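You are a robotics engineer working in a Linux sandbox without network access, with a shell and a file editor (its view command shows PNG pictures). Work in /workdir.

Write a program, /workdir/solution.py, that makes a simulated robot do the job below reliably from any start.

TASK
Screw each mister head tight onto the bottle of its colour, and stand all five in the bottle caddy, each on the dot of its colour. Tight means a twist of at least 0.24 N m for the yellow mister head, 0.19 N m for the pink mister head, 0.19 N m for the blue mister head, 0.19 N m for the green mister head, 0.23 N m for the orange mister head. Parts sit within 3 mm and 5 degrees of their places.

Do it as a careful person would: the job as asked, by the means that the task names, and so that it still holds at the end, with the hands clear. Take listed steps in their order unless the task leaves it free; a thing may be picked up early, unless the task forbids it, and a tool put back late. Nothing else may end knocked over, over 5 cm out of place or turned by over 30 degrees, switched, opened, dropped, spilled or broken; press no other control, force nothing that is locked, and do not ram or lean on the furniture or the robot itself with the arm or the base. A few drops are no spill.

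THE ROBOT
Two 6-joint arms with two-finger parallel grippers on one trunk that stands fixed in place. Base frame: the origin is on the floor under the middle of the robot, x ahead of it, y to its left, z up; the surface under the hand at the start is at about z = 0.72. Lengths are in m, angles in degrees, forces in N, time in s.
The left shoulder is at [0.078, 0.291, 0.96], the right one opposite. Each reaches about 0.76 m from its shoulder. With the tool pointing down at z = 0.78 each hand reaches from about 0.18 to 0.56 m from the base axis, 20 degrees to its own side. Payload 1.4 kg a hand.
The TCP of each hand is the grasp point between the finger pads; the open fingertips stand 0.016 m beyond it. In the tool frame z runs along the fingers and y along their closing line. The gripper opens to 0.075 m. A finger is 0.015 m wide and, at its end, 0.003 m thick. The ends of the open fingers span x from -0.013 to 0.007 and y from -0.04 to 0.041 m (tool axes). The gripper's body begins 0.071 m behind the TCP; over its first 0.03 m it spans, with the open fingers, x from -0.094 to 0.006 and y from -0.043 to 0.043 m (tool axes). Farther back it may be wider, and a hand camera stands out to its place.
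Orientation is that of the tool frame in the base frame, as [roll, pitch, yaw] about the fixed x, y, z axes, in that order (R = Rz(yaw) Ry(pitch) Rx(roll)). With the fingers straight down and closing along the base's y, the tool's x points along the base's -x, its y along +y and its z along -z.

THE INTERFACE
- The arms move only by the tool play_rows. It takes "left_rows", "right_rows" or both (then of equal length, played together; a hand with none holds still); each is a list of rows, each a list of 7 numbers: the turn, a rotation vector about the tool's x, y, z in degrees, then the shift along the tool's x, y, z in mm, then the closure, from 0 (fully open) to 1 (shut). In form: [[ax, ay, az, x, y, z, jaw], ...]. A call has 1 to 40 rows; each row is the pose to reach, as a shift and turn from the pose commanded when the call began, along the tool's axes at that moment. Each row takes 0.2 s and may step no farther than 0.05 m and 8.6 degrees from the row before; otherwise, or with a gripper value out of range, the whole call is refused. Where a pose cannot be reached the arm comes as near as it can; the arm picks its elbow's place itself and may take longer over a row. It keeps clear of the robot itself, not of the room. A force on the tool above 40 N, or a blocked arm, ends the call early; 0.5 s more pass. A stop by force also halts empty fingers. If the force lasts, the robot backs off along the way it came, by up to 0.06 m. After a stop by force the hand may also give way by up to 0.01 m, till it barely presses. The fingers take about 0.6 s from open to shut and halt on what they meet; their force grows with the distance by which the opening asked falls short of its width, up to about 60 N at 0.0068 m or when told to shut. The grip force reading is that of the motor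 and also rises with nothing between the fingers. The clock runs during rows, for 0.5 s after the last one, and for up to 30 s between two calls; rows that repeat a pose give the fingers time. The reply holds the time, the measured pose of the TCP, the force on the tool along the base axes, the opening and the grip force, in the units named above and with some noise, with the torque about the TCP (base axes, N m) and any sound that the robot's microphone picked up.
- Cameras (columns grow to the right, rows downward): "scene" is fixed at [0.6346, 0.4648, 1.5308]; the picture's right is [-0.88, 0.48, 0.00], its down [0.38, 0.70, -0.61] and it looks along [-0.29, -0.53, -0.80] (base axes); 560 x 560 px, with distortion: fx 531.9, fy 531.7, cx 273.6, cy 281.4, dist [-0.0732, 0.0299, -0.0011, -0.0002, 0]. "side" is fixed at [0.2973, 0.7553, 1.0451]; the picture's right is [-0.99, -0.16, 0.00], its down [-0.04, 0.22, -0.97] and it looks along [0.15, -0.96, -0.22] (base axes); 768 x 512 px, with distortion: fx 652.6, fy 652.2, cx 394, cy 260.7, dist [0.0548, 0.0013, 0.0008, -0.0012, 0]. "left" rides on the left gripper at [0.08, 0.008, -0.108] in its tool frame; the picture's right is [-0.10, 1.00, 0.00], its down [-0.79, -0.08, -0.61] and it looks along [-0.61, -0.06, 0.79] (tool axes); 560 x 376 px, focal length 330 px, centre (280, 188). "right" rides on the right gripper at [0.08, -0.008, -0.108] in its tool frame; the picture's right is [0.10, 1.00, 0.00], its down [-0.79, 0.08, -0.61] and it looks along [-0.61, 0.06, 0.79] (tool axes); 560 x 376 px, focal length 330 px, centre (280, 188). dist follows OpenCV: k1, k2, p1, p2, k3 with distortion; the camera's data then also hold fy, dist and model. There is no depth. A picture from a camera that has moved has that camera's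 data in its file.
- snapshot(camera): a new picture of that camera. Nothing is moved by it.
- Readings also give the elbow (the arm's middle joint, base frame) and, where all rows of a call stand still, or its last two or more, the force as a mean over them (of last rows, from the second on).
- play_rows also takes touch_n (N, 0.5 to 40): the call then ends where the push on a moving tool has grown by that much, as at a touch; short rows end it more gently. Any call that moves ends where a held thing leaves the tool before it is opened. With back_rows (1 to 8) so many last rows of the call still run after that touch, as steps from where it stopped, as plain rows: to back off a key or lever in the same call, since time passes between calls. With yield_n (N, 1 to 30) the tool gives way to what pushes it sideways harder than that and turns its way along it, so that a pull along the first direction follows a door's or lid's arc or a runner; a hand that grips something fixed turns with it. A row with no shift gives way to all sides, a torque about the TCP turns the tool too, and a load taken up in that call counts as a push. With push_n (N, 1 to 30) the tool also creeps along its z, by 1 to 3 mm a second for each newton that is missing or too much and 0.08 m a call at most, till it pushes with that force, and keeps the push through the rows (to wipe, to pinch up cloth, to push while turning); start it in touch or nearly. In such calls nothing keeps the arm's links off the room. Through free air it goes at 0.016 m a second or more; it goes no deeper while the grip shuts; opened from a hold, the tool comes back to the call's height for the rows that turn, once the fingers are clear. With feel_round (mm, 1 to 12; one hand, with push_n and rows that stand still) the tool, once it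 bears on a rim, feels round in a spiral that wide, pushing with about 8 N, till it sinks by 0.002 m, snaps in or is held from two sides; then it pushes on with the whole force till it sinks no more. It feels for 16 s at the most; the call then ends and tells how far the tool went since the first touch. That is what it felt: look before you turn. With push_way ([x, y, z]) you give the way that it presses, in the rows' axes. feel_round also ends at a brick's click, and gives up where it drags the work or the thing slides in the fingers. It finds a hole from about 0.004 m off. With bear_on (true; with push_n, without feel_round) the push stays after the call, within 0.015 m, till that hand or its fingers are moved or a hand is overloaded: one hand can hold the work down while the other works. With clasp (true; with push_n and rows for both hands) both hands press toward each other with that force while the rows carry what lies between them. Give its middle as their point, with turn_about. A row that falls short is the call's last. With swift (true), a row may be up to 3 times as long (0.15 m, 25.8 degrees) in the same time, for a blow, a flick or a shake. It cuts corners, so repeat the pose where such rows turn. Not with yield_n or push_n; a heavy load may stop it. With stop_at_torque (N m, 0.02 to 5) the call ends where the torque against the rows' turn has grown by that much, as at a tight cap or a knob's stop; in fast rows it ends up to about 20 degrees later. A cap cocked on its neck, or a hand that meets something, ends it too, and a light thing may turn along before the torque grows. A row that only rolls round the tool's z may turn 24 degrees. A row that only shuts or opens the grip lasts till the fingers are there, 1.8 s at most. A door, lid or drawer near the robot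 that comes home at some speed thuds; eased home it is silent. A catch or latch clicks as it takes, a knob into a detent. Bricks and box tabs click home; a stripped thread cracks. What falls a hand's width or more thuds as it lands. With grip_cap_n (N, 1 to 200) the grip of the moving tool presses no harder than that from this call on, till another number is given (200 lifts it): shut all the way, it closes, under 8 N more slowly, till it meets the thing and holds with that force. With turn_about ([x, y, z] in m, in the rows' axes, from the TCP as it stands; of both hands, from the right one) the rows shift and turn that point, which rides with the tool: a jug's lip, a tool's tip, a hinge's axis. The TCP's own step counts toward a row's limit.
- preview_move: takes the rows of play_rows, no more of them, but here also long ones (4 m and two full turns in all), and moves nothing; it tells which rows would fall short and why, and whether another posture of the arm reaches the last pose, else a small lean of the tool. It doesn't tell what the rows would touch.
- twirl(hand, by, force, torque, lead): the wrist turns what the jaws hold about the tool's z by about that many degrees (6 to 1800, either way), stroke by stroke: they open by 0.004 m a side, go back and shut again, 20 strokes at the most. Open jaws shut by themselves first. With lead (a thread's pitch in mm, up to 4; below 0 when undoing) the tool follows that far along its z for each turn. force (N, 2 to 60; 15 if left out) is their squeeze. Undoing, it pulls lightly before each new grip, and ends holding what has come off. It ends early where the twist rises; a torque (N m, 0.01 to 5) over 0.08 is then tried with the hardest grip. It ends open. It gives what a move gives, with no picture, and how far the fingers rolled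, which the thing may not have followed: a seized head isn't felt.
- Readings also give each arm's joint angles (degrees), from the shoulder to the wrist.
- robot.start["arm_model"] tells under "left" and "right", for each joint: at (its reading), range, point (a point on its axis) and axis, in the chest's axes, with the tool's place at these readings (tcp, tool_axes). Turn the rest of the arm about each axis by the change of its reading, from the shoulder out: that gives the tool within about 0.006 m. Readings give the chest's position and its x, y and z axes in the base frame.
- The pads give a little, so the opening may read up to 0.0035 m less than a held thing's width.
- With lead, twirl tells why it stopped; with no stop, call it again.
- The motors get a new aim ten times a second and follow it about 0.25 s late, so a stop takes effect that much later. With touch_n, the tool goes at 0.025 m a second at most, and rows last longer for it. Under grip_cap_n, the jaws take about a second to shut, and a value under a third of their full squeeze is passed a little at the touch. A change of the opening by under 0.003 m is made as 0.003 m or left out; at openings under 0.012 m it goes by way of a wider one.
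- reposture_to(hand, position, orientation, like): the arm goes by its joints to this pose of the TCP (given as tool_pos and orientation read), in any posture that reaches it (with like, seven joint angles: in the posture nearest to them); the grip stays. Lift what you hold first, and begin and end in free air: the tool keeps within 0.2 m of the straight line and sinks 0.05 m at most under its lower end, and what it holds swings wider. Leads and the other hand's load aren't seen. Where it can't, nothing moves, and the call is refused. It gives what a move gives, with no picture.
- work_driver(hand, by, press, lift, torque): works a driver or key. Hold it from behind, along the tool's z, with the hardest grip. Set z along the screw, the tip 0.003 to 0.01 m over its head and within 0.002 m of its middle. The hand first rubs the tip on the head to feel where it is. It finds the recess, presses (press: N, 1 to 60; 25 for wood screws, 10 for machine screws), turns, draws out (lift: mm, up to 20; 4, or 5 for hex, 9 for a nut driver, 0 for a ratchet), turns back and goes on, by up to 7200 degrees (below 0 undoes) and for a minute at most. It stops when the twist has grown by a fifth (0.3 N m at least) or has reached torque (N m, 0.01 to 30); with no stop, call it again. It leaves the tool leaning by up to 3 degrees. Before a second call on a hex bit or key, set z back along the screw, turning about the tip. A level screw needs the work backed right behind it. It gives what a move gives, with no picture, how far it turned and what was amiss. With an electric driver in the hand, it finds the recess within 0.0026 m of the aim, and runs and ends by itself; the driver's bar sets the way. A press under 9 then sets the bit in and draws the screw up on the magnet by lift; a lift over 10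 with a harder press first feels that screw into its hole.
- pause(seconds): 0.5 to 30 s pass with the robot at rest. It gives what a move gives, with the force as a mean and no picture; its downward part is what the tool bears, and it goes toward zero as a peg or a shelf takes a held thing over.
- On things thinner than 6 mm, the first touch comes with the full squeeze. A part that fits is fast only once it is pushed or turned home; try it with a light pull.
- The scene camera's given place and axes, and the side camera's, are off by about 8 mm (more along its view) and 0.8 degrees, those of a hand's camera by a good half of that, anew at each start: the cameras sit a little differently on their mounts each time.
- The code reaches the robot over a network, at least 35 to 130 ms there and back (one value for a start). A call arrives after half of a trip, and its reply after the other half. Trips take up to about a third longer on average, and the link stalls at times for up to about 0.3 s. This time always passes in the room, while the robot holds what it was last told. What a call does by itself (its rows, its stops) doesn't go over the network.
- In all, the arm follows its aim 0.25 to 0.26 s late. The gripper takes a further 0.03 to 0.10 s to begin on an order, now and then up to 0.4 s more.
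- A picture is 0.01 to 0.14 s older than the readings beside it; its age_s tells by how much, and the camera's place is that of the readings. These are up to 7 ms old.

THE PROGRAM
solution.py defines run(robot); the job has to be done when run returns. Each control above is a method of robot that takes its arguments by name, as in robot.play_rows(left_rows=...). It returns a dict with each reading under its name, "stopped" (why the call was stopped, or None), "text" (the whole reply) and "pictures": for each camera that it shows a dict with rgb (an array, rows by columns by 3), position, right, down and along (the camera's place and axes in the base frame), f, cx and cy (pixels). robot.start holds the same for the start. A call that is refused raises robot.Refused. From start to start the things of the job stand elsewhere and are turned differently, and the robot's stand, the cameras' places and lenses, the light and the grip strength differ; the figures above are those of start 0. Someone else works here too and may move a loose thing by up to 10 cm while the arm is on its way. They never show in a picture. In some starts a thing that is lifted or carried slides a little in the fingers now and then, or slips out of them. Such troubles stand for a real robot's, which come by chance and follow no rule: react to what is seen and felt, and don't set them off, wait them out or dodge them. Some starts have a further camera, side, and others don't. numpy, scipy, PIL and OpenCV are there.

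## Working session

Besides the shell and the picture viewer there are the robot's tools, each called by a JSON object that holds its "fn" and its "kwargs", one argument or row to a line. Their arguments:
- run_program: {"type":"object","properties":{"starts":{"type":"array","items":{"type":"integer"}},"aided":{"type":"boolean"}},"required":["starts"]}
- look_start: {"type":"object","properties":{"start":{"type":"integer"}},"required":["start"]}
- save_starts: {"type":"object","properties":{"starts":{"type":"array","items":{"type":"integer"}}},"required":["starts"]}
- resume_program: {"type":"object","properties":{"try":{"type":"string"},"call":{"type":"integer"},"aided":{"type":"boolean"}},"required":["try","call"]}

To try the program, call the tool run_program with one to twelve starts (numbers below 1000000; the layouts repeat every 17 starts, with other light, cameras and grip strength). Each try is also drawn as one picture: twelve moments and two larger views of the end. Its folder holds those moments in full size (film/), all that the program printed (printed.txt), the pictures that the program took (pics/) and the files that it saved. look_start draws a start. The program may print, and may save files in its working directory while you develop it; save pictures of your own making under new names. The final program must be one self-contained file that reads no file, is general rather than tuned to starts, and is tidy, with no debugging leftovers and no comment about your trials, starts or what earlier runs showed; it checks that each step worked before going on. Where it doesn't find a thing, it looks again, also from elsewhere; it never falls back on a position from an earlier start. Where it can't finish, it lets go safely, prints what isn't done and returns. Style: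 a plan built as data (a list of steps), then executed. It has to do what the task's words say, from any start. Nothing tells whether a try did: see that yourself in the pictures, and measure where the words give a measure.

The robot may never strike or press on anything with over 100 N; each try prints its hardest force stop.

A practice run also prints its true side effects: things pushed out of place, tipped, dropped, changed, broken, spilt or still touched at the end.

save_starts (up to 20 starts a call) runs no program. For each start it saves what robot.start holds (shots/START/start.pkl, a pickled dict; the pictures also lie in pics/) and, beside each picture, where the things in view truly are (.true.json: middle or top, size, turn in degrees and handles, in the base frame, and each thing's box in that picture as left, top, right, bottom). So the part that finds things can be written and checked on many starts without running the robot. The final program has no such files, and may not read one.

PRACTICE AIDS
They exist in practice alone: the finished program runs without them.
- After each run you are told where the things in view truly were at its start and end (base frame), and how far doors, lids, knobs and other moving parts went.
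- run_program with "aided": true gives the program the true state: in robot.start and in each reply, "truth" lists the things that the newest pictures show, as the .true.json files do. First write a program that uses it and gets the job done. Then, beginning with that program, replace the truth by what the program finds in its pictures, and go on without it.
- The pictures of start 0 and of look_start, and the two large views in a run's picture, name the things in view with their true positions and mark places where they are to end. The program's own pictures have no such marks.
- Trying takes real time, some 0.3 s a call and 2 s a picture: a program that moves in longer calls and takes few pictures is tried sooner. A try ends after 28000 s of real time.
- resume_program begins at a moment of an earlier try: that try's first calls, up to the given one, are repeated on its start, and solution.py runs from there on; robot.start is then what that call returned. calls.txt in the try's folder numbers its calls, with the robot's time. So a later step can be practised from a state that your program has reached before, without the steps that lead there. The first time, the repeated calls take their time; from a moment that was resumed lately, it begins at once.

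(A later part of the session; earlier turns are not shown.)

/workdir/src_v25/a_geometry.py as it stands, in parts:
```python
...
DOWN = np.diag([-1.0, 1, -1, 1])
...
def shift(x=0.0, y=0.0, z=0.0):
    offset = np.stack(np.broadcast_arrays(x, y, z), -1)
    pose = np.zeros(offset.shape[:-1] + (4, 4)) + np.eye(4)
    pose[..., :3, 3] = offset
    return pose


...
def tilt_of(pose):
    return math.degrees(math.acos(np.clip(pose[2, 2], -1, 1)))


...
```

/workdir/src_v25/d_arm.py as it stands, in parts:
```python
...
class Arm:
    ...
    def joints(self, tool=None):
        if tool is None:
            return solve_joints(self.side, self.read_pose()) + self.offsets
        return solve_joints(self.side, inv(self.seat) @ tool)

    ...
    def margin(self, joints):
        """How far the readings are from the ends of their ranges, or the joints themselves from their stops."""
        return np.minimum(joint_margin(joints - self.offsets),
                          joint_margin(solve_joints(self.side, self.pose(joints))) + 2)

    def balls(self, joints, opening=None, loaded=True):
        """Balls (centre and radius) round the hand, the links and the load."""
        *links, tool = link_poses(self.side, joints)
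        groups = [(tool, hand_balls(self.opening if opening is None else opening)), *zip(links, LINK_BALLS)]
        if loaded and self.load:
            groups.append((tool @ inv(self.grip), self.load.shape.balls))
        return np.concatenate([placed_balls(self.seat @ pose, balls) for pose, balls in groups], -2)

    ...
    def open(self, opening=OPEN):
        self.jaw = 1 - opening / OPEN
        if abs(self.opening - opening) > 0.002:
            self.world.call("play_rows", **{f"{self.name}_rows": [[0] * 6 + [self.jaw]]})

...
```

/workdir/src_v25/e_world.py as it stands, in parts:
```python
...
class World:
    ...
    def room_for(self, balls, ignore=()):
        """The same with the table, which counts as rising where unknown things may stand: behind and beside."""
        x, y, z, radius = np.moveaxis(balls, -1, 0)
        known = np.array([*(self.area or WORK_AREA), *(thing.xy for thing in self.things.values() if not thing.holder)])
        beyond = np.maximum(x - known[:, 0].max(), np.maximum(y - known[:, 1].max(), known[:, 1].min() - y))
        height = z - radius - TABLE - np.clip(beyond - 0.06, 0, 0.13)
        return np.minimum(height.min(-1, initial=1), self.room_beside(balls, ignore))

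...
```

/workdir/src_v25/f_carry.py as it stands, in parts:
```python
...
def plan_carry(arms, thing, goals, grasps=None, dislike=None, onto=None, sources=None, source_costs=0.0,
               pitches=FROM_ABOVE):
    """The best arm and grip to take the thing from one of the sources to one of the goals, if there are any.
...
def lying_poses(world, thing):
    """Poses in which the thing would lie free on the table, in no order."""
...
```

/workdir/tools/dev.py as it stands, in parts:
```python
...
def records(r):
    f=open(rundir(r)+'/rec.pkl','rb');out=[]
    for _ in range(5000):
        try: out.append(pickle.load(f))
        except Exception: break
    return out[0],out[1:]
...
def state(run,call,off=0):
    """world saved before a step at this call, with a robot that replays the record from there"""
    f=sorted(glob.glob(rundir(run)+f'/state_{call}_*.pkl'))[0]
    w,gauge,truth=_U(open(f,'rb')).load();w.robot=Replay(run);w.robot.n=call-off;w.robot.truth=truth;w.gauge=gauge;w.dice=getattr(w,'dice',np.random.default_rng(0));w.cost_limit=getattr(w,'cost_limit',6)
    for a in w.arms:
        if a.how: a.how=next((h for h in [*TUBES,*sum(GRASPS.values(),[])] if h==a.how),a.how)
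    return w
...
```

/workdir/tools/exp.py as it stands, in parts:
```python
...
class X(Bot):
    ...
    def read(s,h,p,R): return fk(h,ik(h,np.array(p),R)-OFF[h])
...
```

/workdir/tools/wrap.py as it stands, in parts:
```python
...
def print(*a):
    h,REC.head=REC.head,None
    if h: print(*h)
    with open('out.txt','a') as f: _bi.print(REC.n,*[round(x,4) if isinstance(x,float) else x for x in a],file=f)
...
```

{"fn": "run_program", "kwargs": {
  "starts": [921,922,923,924,925,926],
  "aided": true
}}

```text
start 921: the program ran to its end; ended at 1834 s after 922 calls; force stops 0; side effects: as menu1 was pushed out of place; as cell was pushed out of place; as yellow was pushed out of place; as menu0 was pushed out of place; picture: runs/029_start921/film.png
truly, at the start (base frame, m): bottle caddy middle [0.39, 0.032, 0.74], turned -68.0 degrees; yellow mister bottle middle [0.342, 0.258, 0.766], turned -99.0 degrees; pink mister bottle middle [0.574, 0.24, 0.766], turned -67.0 degrees; blue mister bottle middle [0.258, 0.233, 0.766], turned -89.0 degrees; green mister bottle middle [0.487, 0.258, 0.766], turned -99.0 degrees; orange mister bottle middle [0.414, 0.208, 0.766], turned -81.0 degrees; yellow mister head middle [0.521, -0.203, 0.794], turned -94.0 degrees; pink mister head middle [0.398, -0.148, 0.794], turned 86.0 degrees; blue mister head middle [0.566, -0.159, 0.794], turned 86.0 degrees; green mister head middle [0.437, -0.197, 0.794], turned -94.0 degrees; orange mister head middle [0.482, -0.153, 0.794], turned 86.0 degrees; battery cover middle [0.414, 0.498, 0.727], turned -90.0 degrees; battery pack middle [0.418, 0.407, 0.736], turned -90.0 degrees; blue arcade button middle [0.483, 0.445, 0.734], turned -90.0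 degrees; red arcade button middle [0.483, 0.509, 0.734], turned -90.0 degrees; screen cloth middle [0.501, -0.467, 0.741], its own corners [[0.494, -0.351, 0.721], [0.483, -0.453, 0.721], [0.431, -0.604, 0.721], [0.548, -0.413, 0.747]], 26% lying open
truly, at the end (base frame, m): bottle caddy middle [0.39, 0.032, 0.74], turned -68.0 degrees; yellow mister bottle middle [0.396, 0.109, 0.77], turned -104.0 degrees; pink mister bottle middle [0.421, 0.044, 0.77], turned 159.0 degrees; blue mister bottle middle [0.447, -0.019, 0.77], turned -64.0 degrees; green mister bottle middle [0.334, 0.082, 0.77], turned -129.0 degrees; orange mister bottle middle [0.384, -0.045, 0.77], turned 90.0 degrees; yellow mister head middle [0.403, 0.12, 0.795], turned -120.0 degrees; pink mister head middle [0.43, 0.053, 0.795], turned -134.0 degrees; blue mister head middle [0.456, -0.028, 0.795], turned 136.0 degrees; green mister head middle [0.345, 0.076, 0.795], turned 150.0 degrees; orange mister head middle [0.393, -0.053, 0.795], turned 135.0 degrees; battery pack middle [0.398, 0.456, 0.736], turned -79.0 degrees; battery cover middle [0.414, 0.516, 0.727], turned -96.0 degrees; blue arcade button middle [0.467, 0.479, 0.734], turned -68.0 degrees; screen cloth middle [0.501, -0.467, 0.741], its own corners [[0.494, -0.351, 0.721], [0.483, -0.453, 0.721], [0.431, -0.604, 0.721], [0.548, -0.413, 0.747]], 26% lying open; white arcade button middle [0.49, 0.459, 0.734], turned -83.0 degrees

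start 922: the program ran to its end; ended at 1367 s after 736 calls; force stops 0; side effects: none; picture: runs/029_start922/film.png
truly, at the start (base frame, m): bottle caddy middle [0.395, 0.04, 0.74], turned -98.0 degrees; yellow mister bottle middle [0.342, 0.258, 0.766], turned -99.0 degrees; pink mister bottle middle [0.561, 0.144, 0.766], turned -100.0 degrees; blue mister bottle middle [0.263, 0.247, 0.766], turned -75.0 degrees; green mister bottle middle [0.494, 0.237, 0.766], turned -117.0 degrees; orange mister bottle middle [0.414, 0.208, 0.766], turned -81.0 degrees; yellow mister head middle [0.407, -0.195, 0.794], turned -97.0 degrees; pink mister head middle [0.288, -0.133, 0.794], turned 83.0 degrees; blue mister head middle [0.455, -0.154, 0.794], turned 83.0 degrees; green mister head middle [0.324, -0.184, 0.794], turned -97.0 degrees; orange mister head middle [0.371, -0.143, 0.794], turned 83.0 degrees; screen cloth middle [0.501, -0.467, 0.741], its own corners [[0.494, -0.351, 0.721], [0.483, -0.453, 0.721], [0.431, -0.604, 0.721], [0.548, -0.413, 0.747]], 26% lying open; drip stand middle [0.368, -0.167, 0.768], turned -97.0 degrees; battery pack middle [0.418, 0.407, 0.736], turned -90.0 degrees; white arcade button middle [0.513, 0.385, 0.734], turned -90.0 degrees; mister leaflet middle [0.722, 0.02, 0.853], turned -86.0 degrees
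truly, at the end (base frame, m): bottle caddy middle [0.395, 0.04, 0.74], turned -98.0 degrees; yellow mister bottle middle [0.438, 0.103, 0.77], turned 63.0 degrees; pink mister bottle middle [0.428, 0.035, 0.77], turned -148.0 degrees; blue mister bottle middle [0.419, -0.033, 0.77], turned 12.0 degrees; green mister bottle middle [0.37, 0.112, 0.77], turned -123.0 degrees; orange mister bottle middle [0.35, -0.021, 0.77], turned 30.0 degrees; yellow mister head middle [0.441, 0.115, 0.795], turned -105.0 degrees; pink mister head middle [0.417, 0.042, 0.795], turned -30.0 degrees; blue mister head middle [0.428, -0.042, 0.795], turned 135.0 degrees; green mister head middle [0.363, 0.101, 0.795], turned 60.0 degrees; orange mister head middle [0.338, -0.018, 0.795], turned -15.0 degrees; battery pack middle [0.418, 0.407, 0.736], turned -90.0 degrees; battery cover middle [0.414, 0.498, 0.727], turned -90.0 degrees; blue arcade button middle [0.483, 0.445, 0.734], turned -90.0 degrees; screen cloth middle [0.501, -0.467, 0.741], its own corners [[0.494, -0.351, 0.721], [0.483, -0.453, 0.721], [0.431, -0.604, 0.721], [0.548, -0.413, 0.747]], 26% lying open; white arcade button middle [0.513, 0.385, 0.734], turned -90.0 degrees

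start 923: the program ran to its end; ended at 1961 s after 975 calls; force stops 0; side effects: mi orange head on the floor; picture: runs/029_start923/film.png
truly, at the start (base frame, m): bottle caddy middle [0.375, 0.046, 0.74], turned -92.0 degrees; yellow mister bottle middle [0.34, 0.253, 0.766], turned -94.0 degrees; pink mister bottle middle [0.525, 0.153, 0.766], turned -87.0 degrees; blue mister bottle middle [0.26, 0.233, 0.766], turned -71.0 degrees; green mister bottle middle [0.508, 0.259, 0.766], turned -113.0 degrees; orange mister bottle middle [0.413, 0.235, 0.766], turned -86.0 degrees; yellow mister head middle [0.529, -0.17, 0.794], turned -87.0 degrees; pink mister head middle [0.4, -0.13, 0.794], turned 93.0 degrees; blue mister head middle [0.568, -0.121, 0.794], turned 93.0 degrees; green mister head middle [0.445, -0.175, 0.794], turned -87.0 degrees; orange mister head middle [0.484, -0.126, 0.794], turned 93.0 degrees; battery cover middle [0.414, 0.498, 0.727], turned -90.0 degrees; battery pack middle [0.418, 0.407, 0.736], turned -90.0 degrees; blue arcade button middle [0.483, 0.445, 0.734], turned -90.0 degrees; red arcade button middle [0.483, 0.509, 0.734], turned -90.0 degrees; screen cloth middle [0.501, -0.467, 0.741], its own corners [[0.494, -0.351, 0.721], [0.483, -0.453, 0.721], [0.431, -0.604, 0.721], [0.548, -0.413, 0.747]], 26% lying open
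truly, at the end (base frame, m): bottle caddy middle [0.374, 0.046, 0.74], turned -92.0 degrees; yellow mister bottle middle [0.412, 0.113, 0.77], turned -131.0 degrees; pink mister bottle middle [0.408, 0.045, 0.77], turned -155.0 degrees; blue mister bottle middle [0.406, -0.024, 0.77], turned 15.0 degrees; green mister bottle middle [0.34, 0.117, 0.77], turned -70.0 degrees; orange mister bottle middle [0.256, -0.086, 0.766], turned 173.0 degrees; yellow mister head middle [0.419, 0.124, 0.795], turned -120.0 degrees; pink mister head middle [0.419, 0.039, 0.795], turned 150.0 degrees; blue mister head middle [0.415, -0.033, 0.795], turned 136.0 degrees; green mister head middle [0.332, 0.107, 0.795], turned 51.0 degrees; orange mister head middle [0.652, -0.205, 0.018], turned -177.0 degrees; battery pack middle [0.418, 0.407, 0.736], turned -90.0 degrees; battery cover middle [0.414, 0.498, 0.727], turned -90.0 degrees; blue arcade button middle [0.483, 0.445, 0.734], turned -90.0 degrees; screen cloth middle [0.501, -0.467, 0.741], its own corners [[0.494, -0.351, 0.721], [0.483, -0.453, 0.721], [0.431, -0.604, 0.721], [0.548, -0.413, 0.747]], 26% lying open; red arcade button middle [0.483, 0.509, 0.734], turned -90.0 degrees

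start 924: the program ran to its end; ended at 1536 s after 813 calls; force stops 0; side effects: mi pink head on the floor; picture: runs/029_start924/film.png
truly, at the start (base frame, m): bottle caddy middle [0.479, 0.045, 0.74], turned -94.0 degrees; yellow mister bottle middle [0.442, 0.233, 0.766], turned -87.0 degrees; pink mister bottle middle [0.657, 0.097, 0.766], turned -101.0 degrees; blue mister bottle middle [0.354, 0.24, 0.766], turned -89.0 degrees; green mister bottle middle [0.591, 0.269, 0.766], turned -92.0 degrees; orange mister bottle middle [0.515, 0.204, 0.766], turned -91.0 degrees; yellow mister head middle [0.484, -0.168, 0.794], turned -86.0 degrees; pink mister head middle [0.355, -0.13, 0.794], turned 94.0 degrees; blue mister head middle [0.523, -0.119, 0.794], turned 94.0 degrees; green mister head middle [0.4, -0.174, 0.794], turned -86.0 degrees; orange mister head middle [0.439, -0.124, 0.794], turned 94.0 degrees; battery cover middle [0.514, 0.498, 0.727], turned -90.0 degrees; battery pack middle [0.518, 0.407, 0.736], turned -90.0 degrees; blue arcade button middle [0.583, 0.445, 0.734], turned -90.0 degrees; red arcade button middle [0.583, 0.509, 0.734], turned -90.0 degrees; white arcade button middle [0.613, 0.385, 0.734], turned -90.0 degrees
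truly, at the end (base frame, m): bottle caddy middle [0.478, 0.045, 0.74], turned -94.0 degrees; yellow mister bottle middle [0.518, 0.109, 0.77], turned 18.0 degrees; pink mister bottle middle [0.35, -0.004, 0.766], turned 168.0 degrees; blue mister bottle middle [0.508, -0.025, 0.77], turned 11.0 degrees; green mister bottle middle [0.449, 0.116, 0.77], turned -123.0 degrees; orange mister bottle middle [0.438, -0.02, 0.77], turned 84.0 degrees; yellow mister head middle [0.529, 0.105, 0.795], turned 158.0 degrees; pink mister head middle [0.168, -0.189, 0.018], turned -82.0 degrees; blue mister head middle [0.501, -0.036, 0.795], turned 60.0 degrees; green mister head middle [0.437, 0.116, 0.795], turned 0.0 degrees; orange mister head middle [0.429, -0.011, 0.795], turned -45.0 degrees; battery pack middle [0.518, 0.407, 0.736], turned -90.0 degrees; drip stand middle [0.44, -0.148, 0.768], turned -86.0 degrees; blue arcade button middle [0.583, 0.445, 0.734], turned -90.0 degrees; red arcade button middle [0.583, 0.509, 0.734], turned -90.0 degrees; screen cloth middle [0.601, -0.467, 0.741], its own corners [[0.594, -0.351, 0.721], [0.583, -0.453, 0.721], [0.531, -0.604, 0.721], [0.648, -0.413, 0.747]], 26% lying open

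start 925: the program ran to its end; ended at 2641 s after 1353 calls; force stops 0; side effects: mi yellow head on the floor; picture: runs/029_start925/film.png
truly, at the start (base frame, m): bottle caddy middle [0.403, 0.051, 0.74], turned -88.0 degrees; yellow mister bottle middle [0.342, 0.258, 0.766], turned -99.0 degrees; pink mister bottle middle [0.596, 0.111, 0.766], turned -114.0 degrees; blue mister bottle middle [0.264, 0.208, 0.766], turned -104.0 degrees; green mister bottle middle [0.502, 0.209, 0.766], turned -78.0 degrees; orange mister bottle middle [0.414, 0.208, 0.766], turned -81.0 degrees; yellow mister head middle [0.455, -0.181, 0.794], turned -81.0 degrees; pink mister head middle [0.323, -0.154, 0.794], turned 99.0 degrees; blue mister head middle [0.489, -0.129, 0.794], turned 99.0 degrees; green mister head middle [0.372, -0.194, 0.794], turned -81.0 degrees; orange mister head middle [0.406, -0.141, 0.794], turned 99.0 degrees; drip stand middle [0.41, -0.164, 0.768], turned -81.0 degrees; battery pack middle [0.418, 0.407, 0.736], turned -90.0 degrees; battery cover middle [0.414, 0.498, 0.727], turned -90.0 degrees; blue arcade button middle [0.483, 0.445, 0.734], turned -90.0 degrees; red arcade button middle [0.483, 0.509, 0.734], turned -90.0 degrees
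truly, at the end (base frame, m): bottle caddy middle [0.492, 0.027, 0.74], turned -86.0 degrees; yellow mister bottle middle [0.262, 0.003, 0.766], turned -53.0 degrees; pink mister bottle middle [0.526, 0.029, 0.77], turned -176.0 degrees; blue mister bottle middle [0.529, -0.038, 0.77], turned 43.0 degrees; green mister bottle middle [0.366, 0.003, 0.766], turned -57.0 degrees; orange mister bottle middle [0.467, 0.036, 0.769], turned 164.0 degrees; yellow mister head middle [0.833, -0.044, 0.018], turned -120.0 degrees; pink mister head middle [0.515, 0.036, 0.795], turned -30.0 degrees; blue mister head middle [0.54, -0.031, 0.795], turned -149.0 degrees; green mister head middle [0.357, -0.006, 0.791], turned 46.0 degrees; orange mister head middle [0.474, 0.062, 0.776], turned -155.0 degrees; battery pack middle [0.417, 0.411, 0.736], turned -88.0 degrees; battery cover middle [0.414, 0.498, 0.727], turned -90.0 degrees; blue arcade button middle [0.483, 0.445, 0.734], turned -90.0 degrees; screen cloth middle [0.501, -0.467, 0.741], its own corners [[0.494, -0.351, 0.721], [0.483, -0.453, 0.721], [0.431, -0.604, 0.721], [0.548, -0.413, 0.747]], 26% lying open; red arcade button middle [0.483, 0.509, 0.734], turned -90.0 degrees

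start 926: the program ran to its end; ended at 1435 s after 754 calls; force stops 0; side effects: none; picture: runs/029_start926/film.png
truly, at the start (base frame, m): bottle caddy middle [0.389, 0.04, 0.74], turned -87.0 degrees; yellow mister bottle middle [0.342, 0.258, 0.766], turned -99.0 degrees; pink mister bottle middle [0.524, 0.118, 0.766], turned -87.0 degrees; blue mister bottle middle [0.26, 0.233, 0.766], turned -71.0 degrees; green mister bottle middle [0.507, 0.232, 0.766], turned -115.0 degrees; orange mister bottle middle [0.422, 0.225, 0.766], turned -92.0 degrees; yellow mister head middle [0.505, -0.178, 0.794], turned -91.0 degrees; pink mister head middle [0.38, -0.128, 0.794], turned 89.0 degrees; blue mister head middle [0.548, -0.132, 0.794], turned 89.0 degrees; green mister head middle [0.421, -0.176, 0.794], turned -91.0 degrees; orange mister head middle [0.464, -0.13, 0.794], turned 89.0 degrees; battery pack middle [0.418, 0.407, 0.736], turned -90.0 degrees; battery cover middle [0.414, 0.498, 0.727], turned -90.0 degrees; screen cloth middle [0.501, -0.467, 0.741], its own corners [[0.494, -0.351, 0.721], [0.483, -0.453, 0.721], [0.431, -0.604, 0.721], [0.548, -0.413, 0.747]], 26% lying open; blue arcade button middle [0.483, 0.445, 0.734], turned -90.0 degrees; red arcade button middle [0.483, 0.509, 0.734], turned -90.0 degrees
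truly, at the end (base frame, m): bottle caddy middle [0.389, 0.04, 0.74], turned -87.0 degrees; yellow mister bottle middle [0.419, 0.11, 0.77], turned -133.0 degrees; pink mister bottle middle [0.423, 0.041, 0.77], turned -121.0 degrees; blue mister bottle middle [0.405, -0.154, 0.029], turned -124.0 degrees; green mister bottle middle [0.352, 0.106, 0.77], turned -90.0 degrees; orange mister bottle middle [0.359, -0.03, 0.77], turned -69.0 degrees; yellow mister head middle [0.426, 0.121, 0.795], turned -120.0 degrees; pink mister head middle [0.434, 0.035, 0.795], turned 150.0 degrees; blue mister head middle [0.548, -0.132, 0.794], turned 89.0 degrees; green mister head middle [0.343, 0.097, 0.795], turned 45.0 degrees; orange mister head middle [0.353, -0.019, 0.795], turned -60.0 degrees; battery pack middle [0.418, 0.407, 0.736], turned -90.0 degrees; battery cover middle [0.414, 0.498, 0.727], turned -90.0 degrees; blue arcade button middle [0.483, 0.445, 0.734], turned -90.0 degrees; red arcade button middle [0.483, 0.509, 0.734], turned -90.0 degrees; screen cloth middle [0.501, -0.467, 0.741], its own corners [[0.494, -0.351, 0.721], [0.483, -0.453, 0.721], [0.431, -0.604, 0.721], [0.548, -0.413, 0.747]], 26% lying open
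```

```bash
cd /workdir; cp out/final_v24.py solution.py; timeout 60 python tools/drops.py 029 all | cut -c1-900 | grep -A4 -e "= 921" -e "= 925" | grep -v "= 92[26]"; grep -E "^[0-9]+ +[a-z_]+ [lr]+ .*-c d\[ ?-?[0-9]{2}|-c UNSEEN" runs/029_start925/out.txt | cut -c1-140 | head -8
```

```text
===== 921 922 calls 922 real 1443 cpu 259
  ye 53:DROP4 r0.45/173 T.523,-.166,.79,104,172 r[-53/20 c0.9] OK
  pi 217:DROP8 r0.78/86 T.453,.143,.749,-127,87 265:no_way_to_carry_bottle_was 770:bottle_is_not_where_it_was r0.87/86 T.333,.197,.749,30,87 l[80/70 c0.9] OK
  bl 291:DROP1 r0.61/179 T.463,-.187,.791,-12,179 r[-53/18 c2.6] OK
  gr 451:head_is_not_where_it_was r0.65/98 T.699,-.192,.738,142,99 r[04/37 c1.0] 530:head_is_not_where_it_was r0.67/98 T.296,.177,.738,162,99 l[-53/26 c0.4] OK
--
===== 925 1353 calls 1353 real 2027 cpu 404
  ye 60:DROP11 r0.00/155 r0.00/117 r0.00/95 r0.00/163 T.833,-.044,.018,-120,99 143:head_was_not_found r0.32/161 r0.00/0 r0.16/95 r0.00/148 T.833,-.044,.018,-120,99 221:head_was_not_found
  pi 249:DROP7 r0.69/117 T.333,-.128,.755,-8,117 r[-53/28 c1.2] OK T 943:caddy_was_not_found T 1050:mister_is_not_where_it_was r0.72/103 T.462,.226,.743,-123,103 l[82/55 c0.3] OK
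  bl OK 1197:mister_is_not_where_it_was r0.75/103 T.528,.28,.743,145,103 l[82/65 c0.4] OK
  gr 541:DROP4 r0.73/87 T.437,.185,.748,-78,88 588:no_way_to_carry_bottle_was 730:bottle_is_not_where_it_was r0.73/86 T.382,.366,.748,4,87 l[40/14 c1.2] 924:caddy_is_not_where_it_was 993:caddy_has_been_moved 1003:caddy_has_been_moved 1020:caddy_has_been_moved
730    search r -c d[18.1 2.9 0. ] e[-1.5 0.8 -0. ] | pi-m UNSEEN | bl-m UNSEEN | gr-b UNSEEN | or-m UNSEEN
892    line_up rl -c UNSEEN | gr-m* d[-1.7 -0.7 -3.8] tilt 0.5 e[-0.5 0.3 -0.1] e[-0.7 0.7 -1. ] T0
899    line_up rl -c UNSEEN | gr-m* d[0.4 -1.4 0.3] tilt 0.4 e[-0.8 1.5 0.9] e[-0.6 1.3 0.2] T1
908    line_up rl -c UNSEEN | gr-m* d[1. -0.4 0.6] tilt 0.6 e[-0.4 0. 0.8] e[-0.5 1.5 -0. ] T0
913    line_up rl -c UNSEEN | gr-m* d[0.7 0.6 -0.1] tilt 0.1 e[0.3 0.6 1.1] e[0.5 0.3 0.3] T0
919    line_up rl -c UNSEEN | gr-m* d[0.1 -0.4 -0.5] tilt 0.1 e[-0.8 1.4 0.7] e[-0.7 2.1 -0.1] T0
922    line_up rl -c UNSEEN | gr-m* d[0.1 -0.8 0. ] tilt 0.2 e[0.3 0.5 0.5] e[-0.5 1.2 -0.3] T0
993    line_up lr pi-m UNSEEN | bl-m UNSEEN | or-m UNSEEN | gr-m* d[-0.6 0.2 0.2] tilt 3.9 e[0.2 1.5 0.6] e[0.7 1.5 -0.4] T4 | -c d[26. -10.
```

View /workdir/runs/029_start925/film.png

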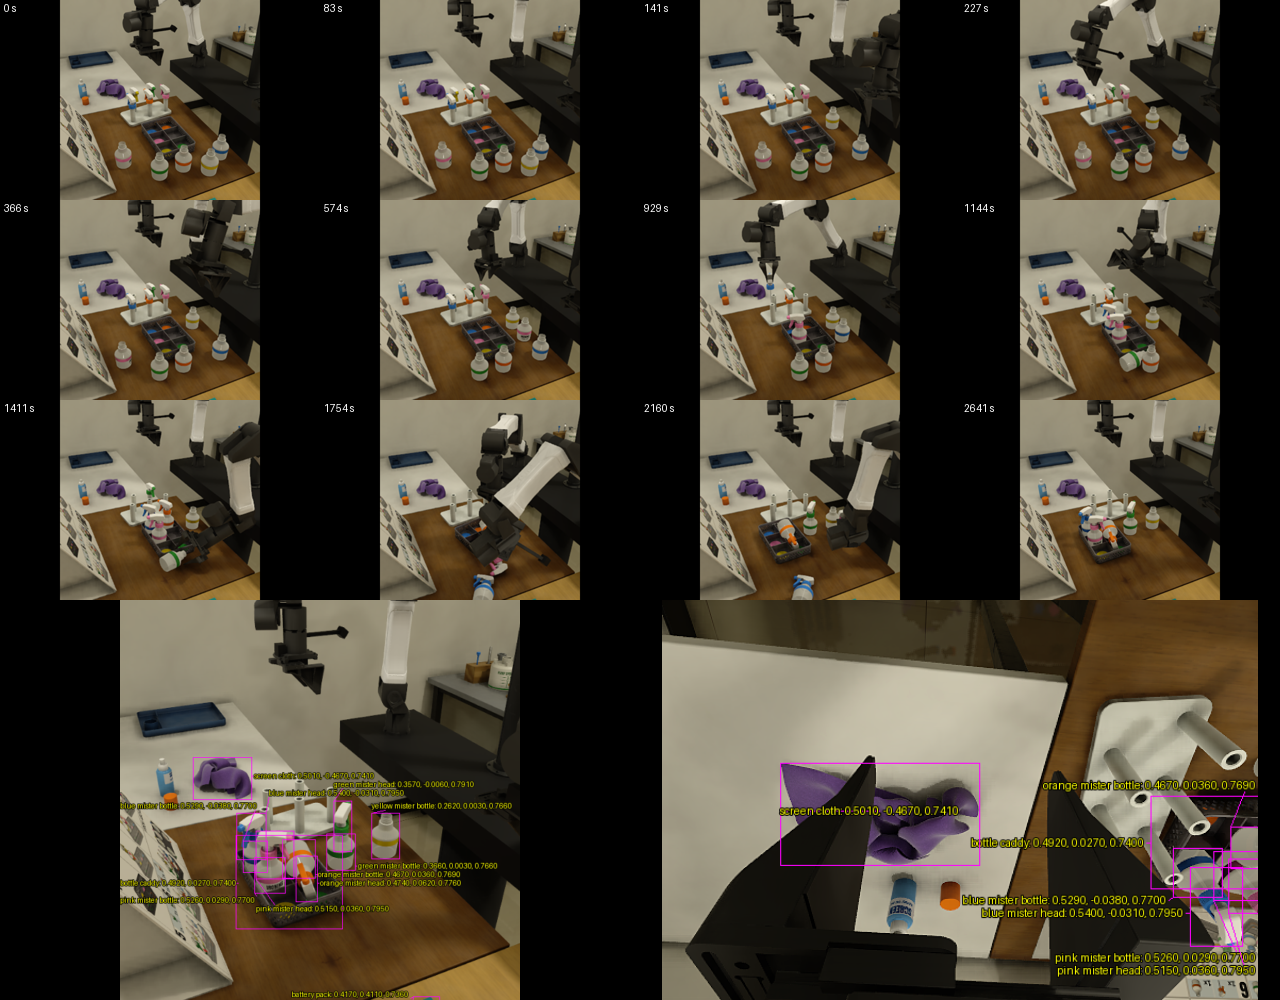

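```bash
cd /workdir; awk '($1>=700 && $1<=731) || ($1>=770 && $1<=800)' runs/029_start925/out.txt | cut -c1-150 | uniq | head -26; echo; awk '($1>=745 && $1<=771)' runs/029_start921/out.txt | cut -c1-130 | uniq | grep -v inspect| head -12; python - <<'E'
import warnings;warnings.simplefilter('ignore')
exec(open('/workdir/tools/dev.py').read())
st,R=records('029_start925')
for n,(nm,k,r) in enumerate(R):
    if 700<n<900 and nm=='snapshot':
        T={t['name']:t for t in r.get('truth') or []}
        if 'bottle caddy' in T:
            s=(T['bottle caddy']['centre'][:2],)
            if s!=globals().get('last'): print(n+1,s,[(x[:2],T[x]['tilt']) for x in T if x.endswith('bottle') and T[x]['tilt']>5])
            last=s
E
```

```text
701 ## 20 bring_bottle green t 1385.1
701    grasp l gr-b UNSEEN
703    watch left 0.77 -30 44 -50 0.2
704    search l gr-b d[1.7 -2.4 -0.9] tilt 86.8 e[0.6 -0.9 -1. ] T88
707    grasp l gr-b d[-1.5 0.5 0. ] tilt 86.8 e[-1. 0.2 -0.9] T88
718    grasp l gr-b UNSEEN
720    watch left 0.77 -30 44 -50 0.2
721    search l gr-b UNSEEN
722    watch left 0.91 75 44 0 0.2
723    search l gr-b UNSEEN
727    watch right 1.66 15 68 0 0.2
728    search r gr-b UNSEEN
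729    watch right 2.15 105 56 -25 0.36
730    search r -c d[18.1 2.9 0. ] e[-1.5 0.8 -0. ] | pi-m UNSEEN | bl-m UNSEEN | gr-b UNSEEN | or-m UNSEEN
730 bring bottle: the green bottle is not where it was
770    watch right 2.48 120 56 -50 0.3
772    watch right 2.81 45 56 50 0.3
773    recognise the green bottle 0.7343 [0.38  0.319 0.745] 86.2153
773    TRUE ([0.382, 0.366, 0.748], 4.0, 87)
777 ## 20 bring_bottle green t 1532.7
777    grasp l gr-b d[3.4 -0. -0.2] tilt 87.6 e[-0.1 1.8 -1. ] T88
782    carry left  h 0.040 pitch 14 twist 0 cost 1.25 w 0.0559 goal [0.281 0.055] heading -92
784    set_down l gr-b* UNSEEN
789    set_down l gr-b d[0.6 -1.1 -0. ] tilt 86.7 e[-0.5 1.2 0.2] T87
792    grasp l gr-b UNSEEN
794    watch left 0.82 -30 44 -25 0.2

747    line_up rl -c d[0.1 0.4 -0. ] e[0.8 0.9 -0. ] | or-m* d[0.4 -0.1 -0. ] tilt 0.4 e[0.6 0.6 0.5] e[0.1 1.3 -0.2] T0
751    stand_in_caddy rl -c d[-0.3 -0.2 -0. ] e[0.6 0.7 -0. ] | or-m d[-0.1 -0.4 0. ] tilt 0.0 e[0.5 0.8 -0.2] e[0. 0.4 -1. ] T0
751    vec 0.34 -1.07 0.05 -1.21
751    off dot 0.0011
753    watch left 1.21 -45 44 -50 0.3
758 ## 8 bring_bottle pink t 1504.6
758    grasp l pi-b UNSEEN
760    watch left 0.84 -60 44 -50 0.2
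761    search l pi-b UNSEEN
762    watch left 1.12 30 44 25 0.2
763    search l pi-b UNSEEN
767    watch right 1.5 120 44 -25 0.25
704 ([0.403, 0.051],) [('gr', 88)]
718 ([0.423, 0.056],) [('pi', 131), ('bl', 113), ('gr', 87), ('or', 100)]
891 ([0.434, 0.051],) [('pi', 132), ('bl', 103), ('or', 109)]
```

```bash
cd /workdir; python - <<'E'
import warnings;warnings.simplefilter('ignore')
exec(open('/workdir/tools/dev.py').read())
st,R=records('029_start925')
for n,(nm,k,r) in enumerate(R):
    if 704<=n+1<=718 and nm!='snapshot':
        print(n+1,len(k.get('left_rows',[])),*[x for x in k if 'rows' not in x],np.round(r['left_tool_pos'],3),np.round(r['left_joint angles']).astype(int),np.round(r['left_contact_force']).astype(int),r['left_gripper_width'],*[l[:100] for l in r['text'].split('\n') if 'heard' in l or 'short' in l or 'would' in l])
import glob
f=sorted(int(x.split('_')[-2]) for x in glob.glob('/workdir/runs/029_start925/state_*_20.pkl'));print(f)
w=state('029_start925',[x for x in f if x<=701][-1]);b=w.things['bottle','green']
c=plan_carry(w.arms,b,lying_poses(w,b)[:60]);T=c.source@c.grip;j=c.arm.joints(T@shift(z=[0,-.055]))
print('cost',c.cost,c.how.height,'margin',c.arm.margin(j),'room',w.room_for(c.arm.balls(j,c.how.opening),[b]),'tilt',tilt_of(T@DOWN))
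E
```

```text
705 10 [0.358 0.184 0.783] [ 16  27   0 168 -71  90  43] [0 0 0] 0.075
706 1 [0.358 0.184 0.783] [ 16  27   0 168 -71  90  43] [0 0 0] 0.06
708 7 touch_n [0.4   0.177 0.755] [ 15  39   0 157 -73  89  42] [-2  1  3] 0.0598
709 2 [0.403 0.175 0.754] [ 15  40   0 156 -74  89  42] [-4  2  8] 0.0598
710 2 [0.403 0.175 0.754] [ 15  40   0 156 -74  89  42] [-4  3  7] 0.0598
711 2 [0.403 0.175 0.754] [ 15  40   0 156 -74  89  42] [1 0 5] 0.0598
712 2 [0.403 0.175 0.754] [ 15  40   0 156 -74  90  42] [1 1 1] 0.0598
713 2 [0.403 0.175 0.754] [ 15  40   0 156 -73  90  42] [0 1 2] 0.0598
714 2 grip_cap_n [0.403 0.171 0.757] [ 15  39   0 156 -73  88  42] [-2  2  9] 0.0024
715 1 [0.399 0.17  0.754] [ 15  39   0 156 -72  88  43] [-8  2 13] 0.0598
716 5 [0.353 0.19  0.776] [ 15  27   0 168 -69  90  42] [ 0  0 -1] 0.0601
717 2 [0.356 0.189 0.782] [ 15  27   0 168 -71  89  42] [ 0 -1 -2] 0.0601
[533, 588, 698, 773]
cost 3.318599175167156 0.08 margin [14.7608  6.5402] room [-0.0038  0.018 ] tilt 55.731227789293044
```

```bash
cd /workdir; ls src src_v24 src_v25 out | head -80; wc -l src/*; cmp solution.py out/final_v24.py && echo same; diff -r src src_v25 && echo srcsame
```

```text
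out:
1.txt
2.txt
a.png
b.png
cams.pkl
cams003.pkl
col_012_start103.pkl
col_012_start104.pkl
col_012_start105.pkl
col_012_start106.pkl
col_012_start107.pkl
col_012_start108.pkl
col_012_start109.pkl
col_012_start110.pkl
col_012_start111.pkl
col_012_start112.pkl
exp2.pkl
f1.txt
f2.txt
final_v24.py
h.txt
hset
m.txt
m0.png
m1.png
m2.png
noise.pkl
pose_302bl.pkl
pose_302or.pkl
pose_302ye.pkl
pose_303bl.pkl
pose_303gr.pkl
pose_303or.pkl
pose_303pi.pkl
pose_304bl.pkl
pose_304gr.pkl
pose_304or.pkl
pose_304ye.pkl
pose_305bl.pkl
pose_305pi.pkl
pose_305ye.pkl
pose_306bl.pkl
pose_306gr.pkl
pose_306or.pkl
pose_307bl.pkl
pose_307gr.pkl
pose_307or.pkl
pose_307pi.pkl
pose_307ye.pkl
pose_308bl.pkl
pose_308pi.pkl
pose_309bl.pkl
pose_309or.pkl
pose_309ye.pkl
pose_310gr.pkl
pose_310or.pkl
pose_310pi.pkl
set
sfm003.pkl
shape.npy
sv_403.png
sv_404.png
tr003.pkl

src:
a_geometry.py
b_shapes.py
c_vision.py
d_arm.py
e_world.py
f_carry.py
g_job.py

src_v24:
a_geometry.py
b_shapes.py
c_vision.py
d_arm.py
e_world.py
  131 src/a_geometry.py
  195 src/b_shapes.py
  497 src/c_vision.py
  245 src/d_arm.py
  238 src/e_world.py
  288 src/f_carry.py
  332 src/g_job.py
 1926 total
same
srcsame
```

```bash
cd /workdir; diff -r src_v24 src | head -300
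```

```text
diff -r src_v24/c_vision.py src/c_vision.py
460,461c460,464
< def recognise(views, thing, spot, others):
<     """The pose, however it lies, that best explains the views of this spot, and the share of its outline found."""
---
> def recognise(views, thing, spot, others, guesses=None):
>     """The pose that best explains the views of this spot, after the share of its outline that is found.
> 
>     Without guesses at it, the thing may lie in any way.
>     """
481c484,486
<     upright = standing(spot, np.arange(0, 360, 15), upright_height(thing)) @ shift(*-middle[:2])
---
>     if guesses is None:
>         upright = standing(spot, np.arange(0, 360, 15), upright_height(thing)) @ shift(*-middle[:2])
>         guesses = [*best(upright, 40, 4), *likely_poses(views, masks, thing, spot)[:100]]
483c488
<     for pose in best([*best(upright, 40, 4), *likely_poses(views, masks, thing, spot)[:100]], 9, 25):
---
>     for pose in best(guesses, 9, 25):
diff -r src_v24/d_arm.py src/d_arm.py
36a37
>         self.blocked = []                          # tool poses that it was stopped on its way to
88c89
<         """What the tool poses cost, for being near the joints' limits and near things."""
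---
>         """What the tool poses cost, for being near the joints' limits, near things or like a blocked one."""
92a94,95
>         for pose in self.blocked:
>             cost += AWKWARD * (norm(tools - pose, axis=-2) < [0.3, 0.3, 0.3, 0.02]).all(-1)
112a116
>             self.blocked.append(poses[-1])
diff -r src_v24/e_world.py src/e_world.py
45a46,50
>     def tube_in_neck(self, colour):
>         """Whether the head of that colour has its tube in its bottle, be it ever so askew."""
>         mouth = (inv(self.the("head", colour).pose) @ self.the("bottle", colour).pose @ shift(z=0.09))[:3, 3]
>         return norm(mouth[:2]) < 0.015 and -0.065 < mouth[2] < 0.025
> 
48,49c53,55
<         offset = (inv(self.the("bottle", colour).pose) @ self.the("head", colour).pose)[:3, 3]
<         return norm(offset[:2]) < 0.011 and abs(offset[2] - COLLAR_TIGHT) < 0.009
---
>         head = self.the("head", colour)
>         offset = (inv(self.the("bottle", colour).pose) @ head.pose)[:3, 3]
>         return norm(offset[:2]) < 0.011 and abs(offset[2] - COLLAR_TIGHT) < 0.009 and not head.fallen
diff -r src_v24/f_carry.py src/f_carry.py
33a34,40
> def lifted(poses, heights):
>     """The poses raised: straight up, or along their axis where that leans, as a tube does in a hole."""
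>     axes = poses[..., :3, 2]
>     ways = np.where((0.7 < axes[..., 2:]) & (axes[..., 2:] < 0.98), axes, [0, 0, 1])
>     return shift(*np.moveaxis(ways, -1, 0) * heights) @ poses
> 
> 
37c44
<     raised = shift(z=LIFT[thing.kind] * shares) @ poses[:, None, None] @ turn(Z, np.outer(twists, shares))
---
>     raised = lifted(poses[:, None, None], LIFT[thing.kind] * shares) @ turn(Z, np.outer(twists, shares))
130,131c137
<         lifted = shift(z=LIFT[thing.kind]) @ thing.pose @ turn(Z, carry.twist)
<         carry.arm.line(lifted @ carry.arm.grip, stride=0.012)
---
>         carry.arm.line(lifted(thing.pose, LIFT[thing.kind]) @ turn(Z, carry.twist) @ carry.arm.grip, stride=0.012)
217a224,235
> def find_in_fingers(arm):
>     """Finds how the head has swung and rolled on the tube by which it is held."""
>     head, pinch = arm.load, arm.pose() @ shift(z=arm.how.short)
>     swung = pinch @ turn(Y, np.arange(-60, 61, 10)) @ inv(pinch) @ head.pose
>     guesses = (swung[:, None] @ turn(Z, np.arange(0, 360, 20))).reshape(-1, 4, 4)
>     share, pose = recognise([arm.view(), arm.other.view()], head, head.pose[:3, 3], [], guesses)
>     print("   in fingers", share, step_between(head.pose, pose)[3:])
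>     if share > 0.8 * OUTLINED:
>         head.pose = pose
>         arm.hold(head, arm.how)
> 
> 
230a249
>         find_in_fingers(giver)
diff -r src_v24/g_job.py src/g_job.py
54c54
<     ready = world.seated(colour) if thing.kind == "bottle" else thing.tight or ready_to_turn(world, thing)
---
>     ready = world.tube_in_neck(colour) if thing.kind == "bottle" else thing.tight or ready_to_turn(world, thing)
```

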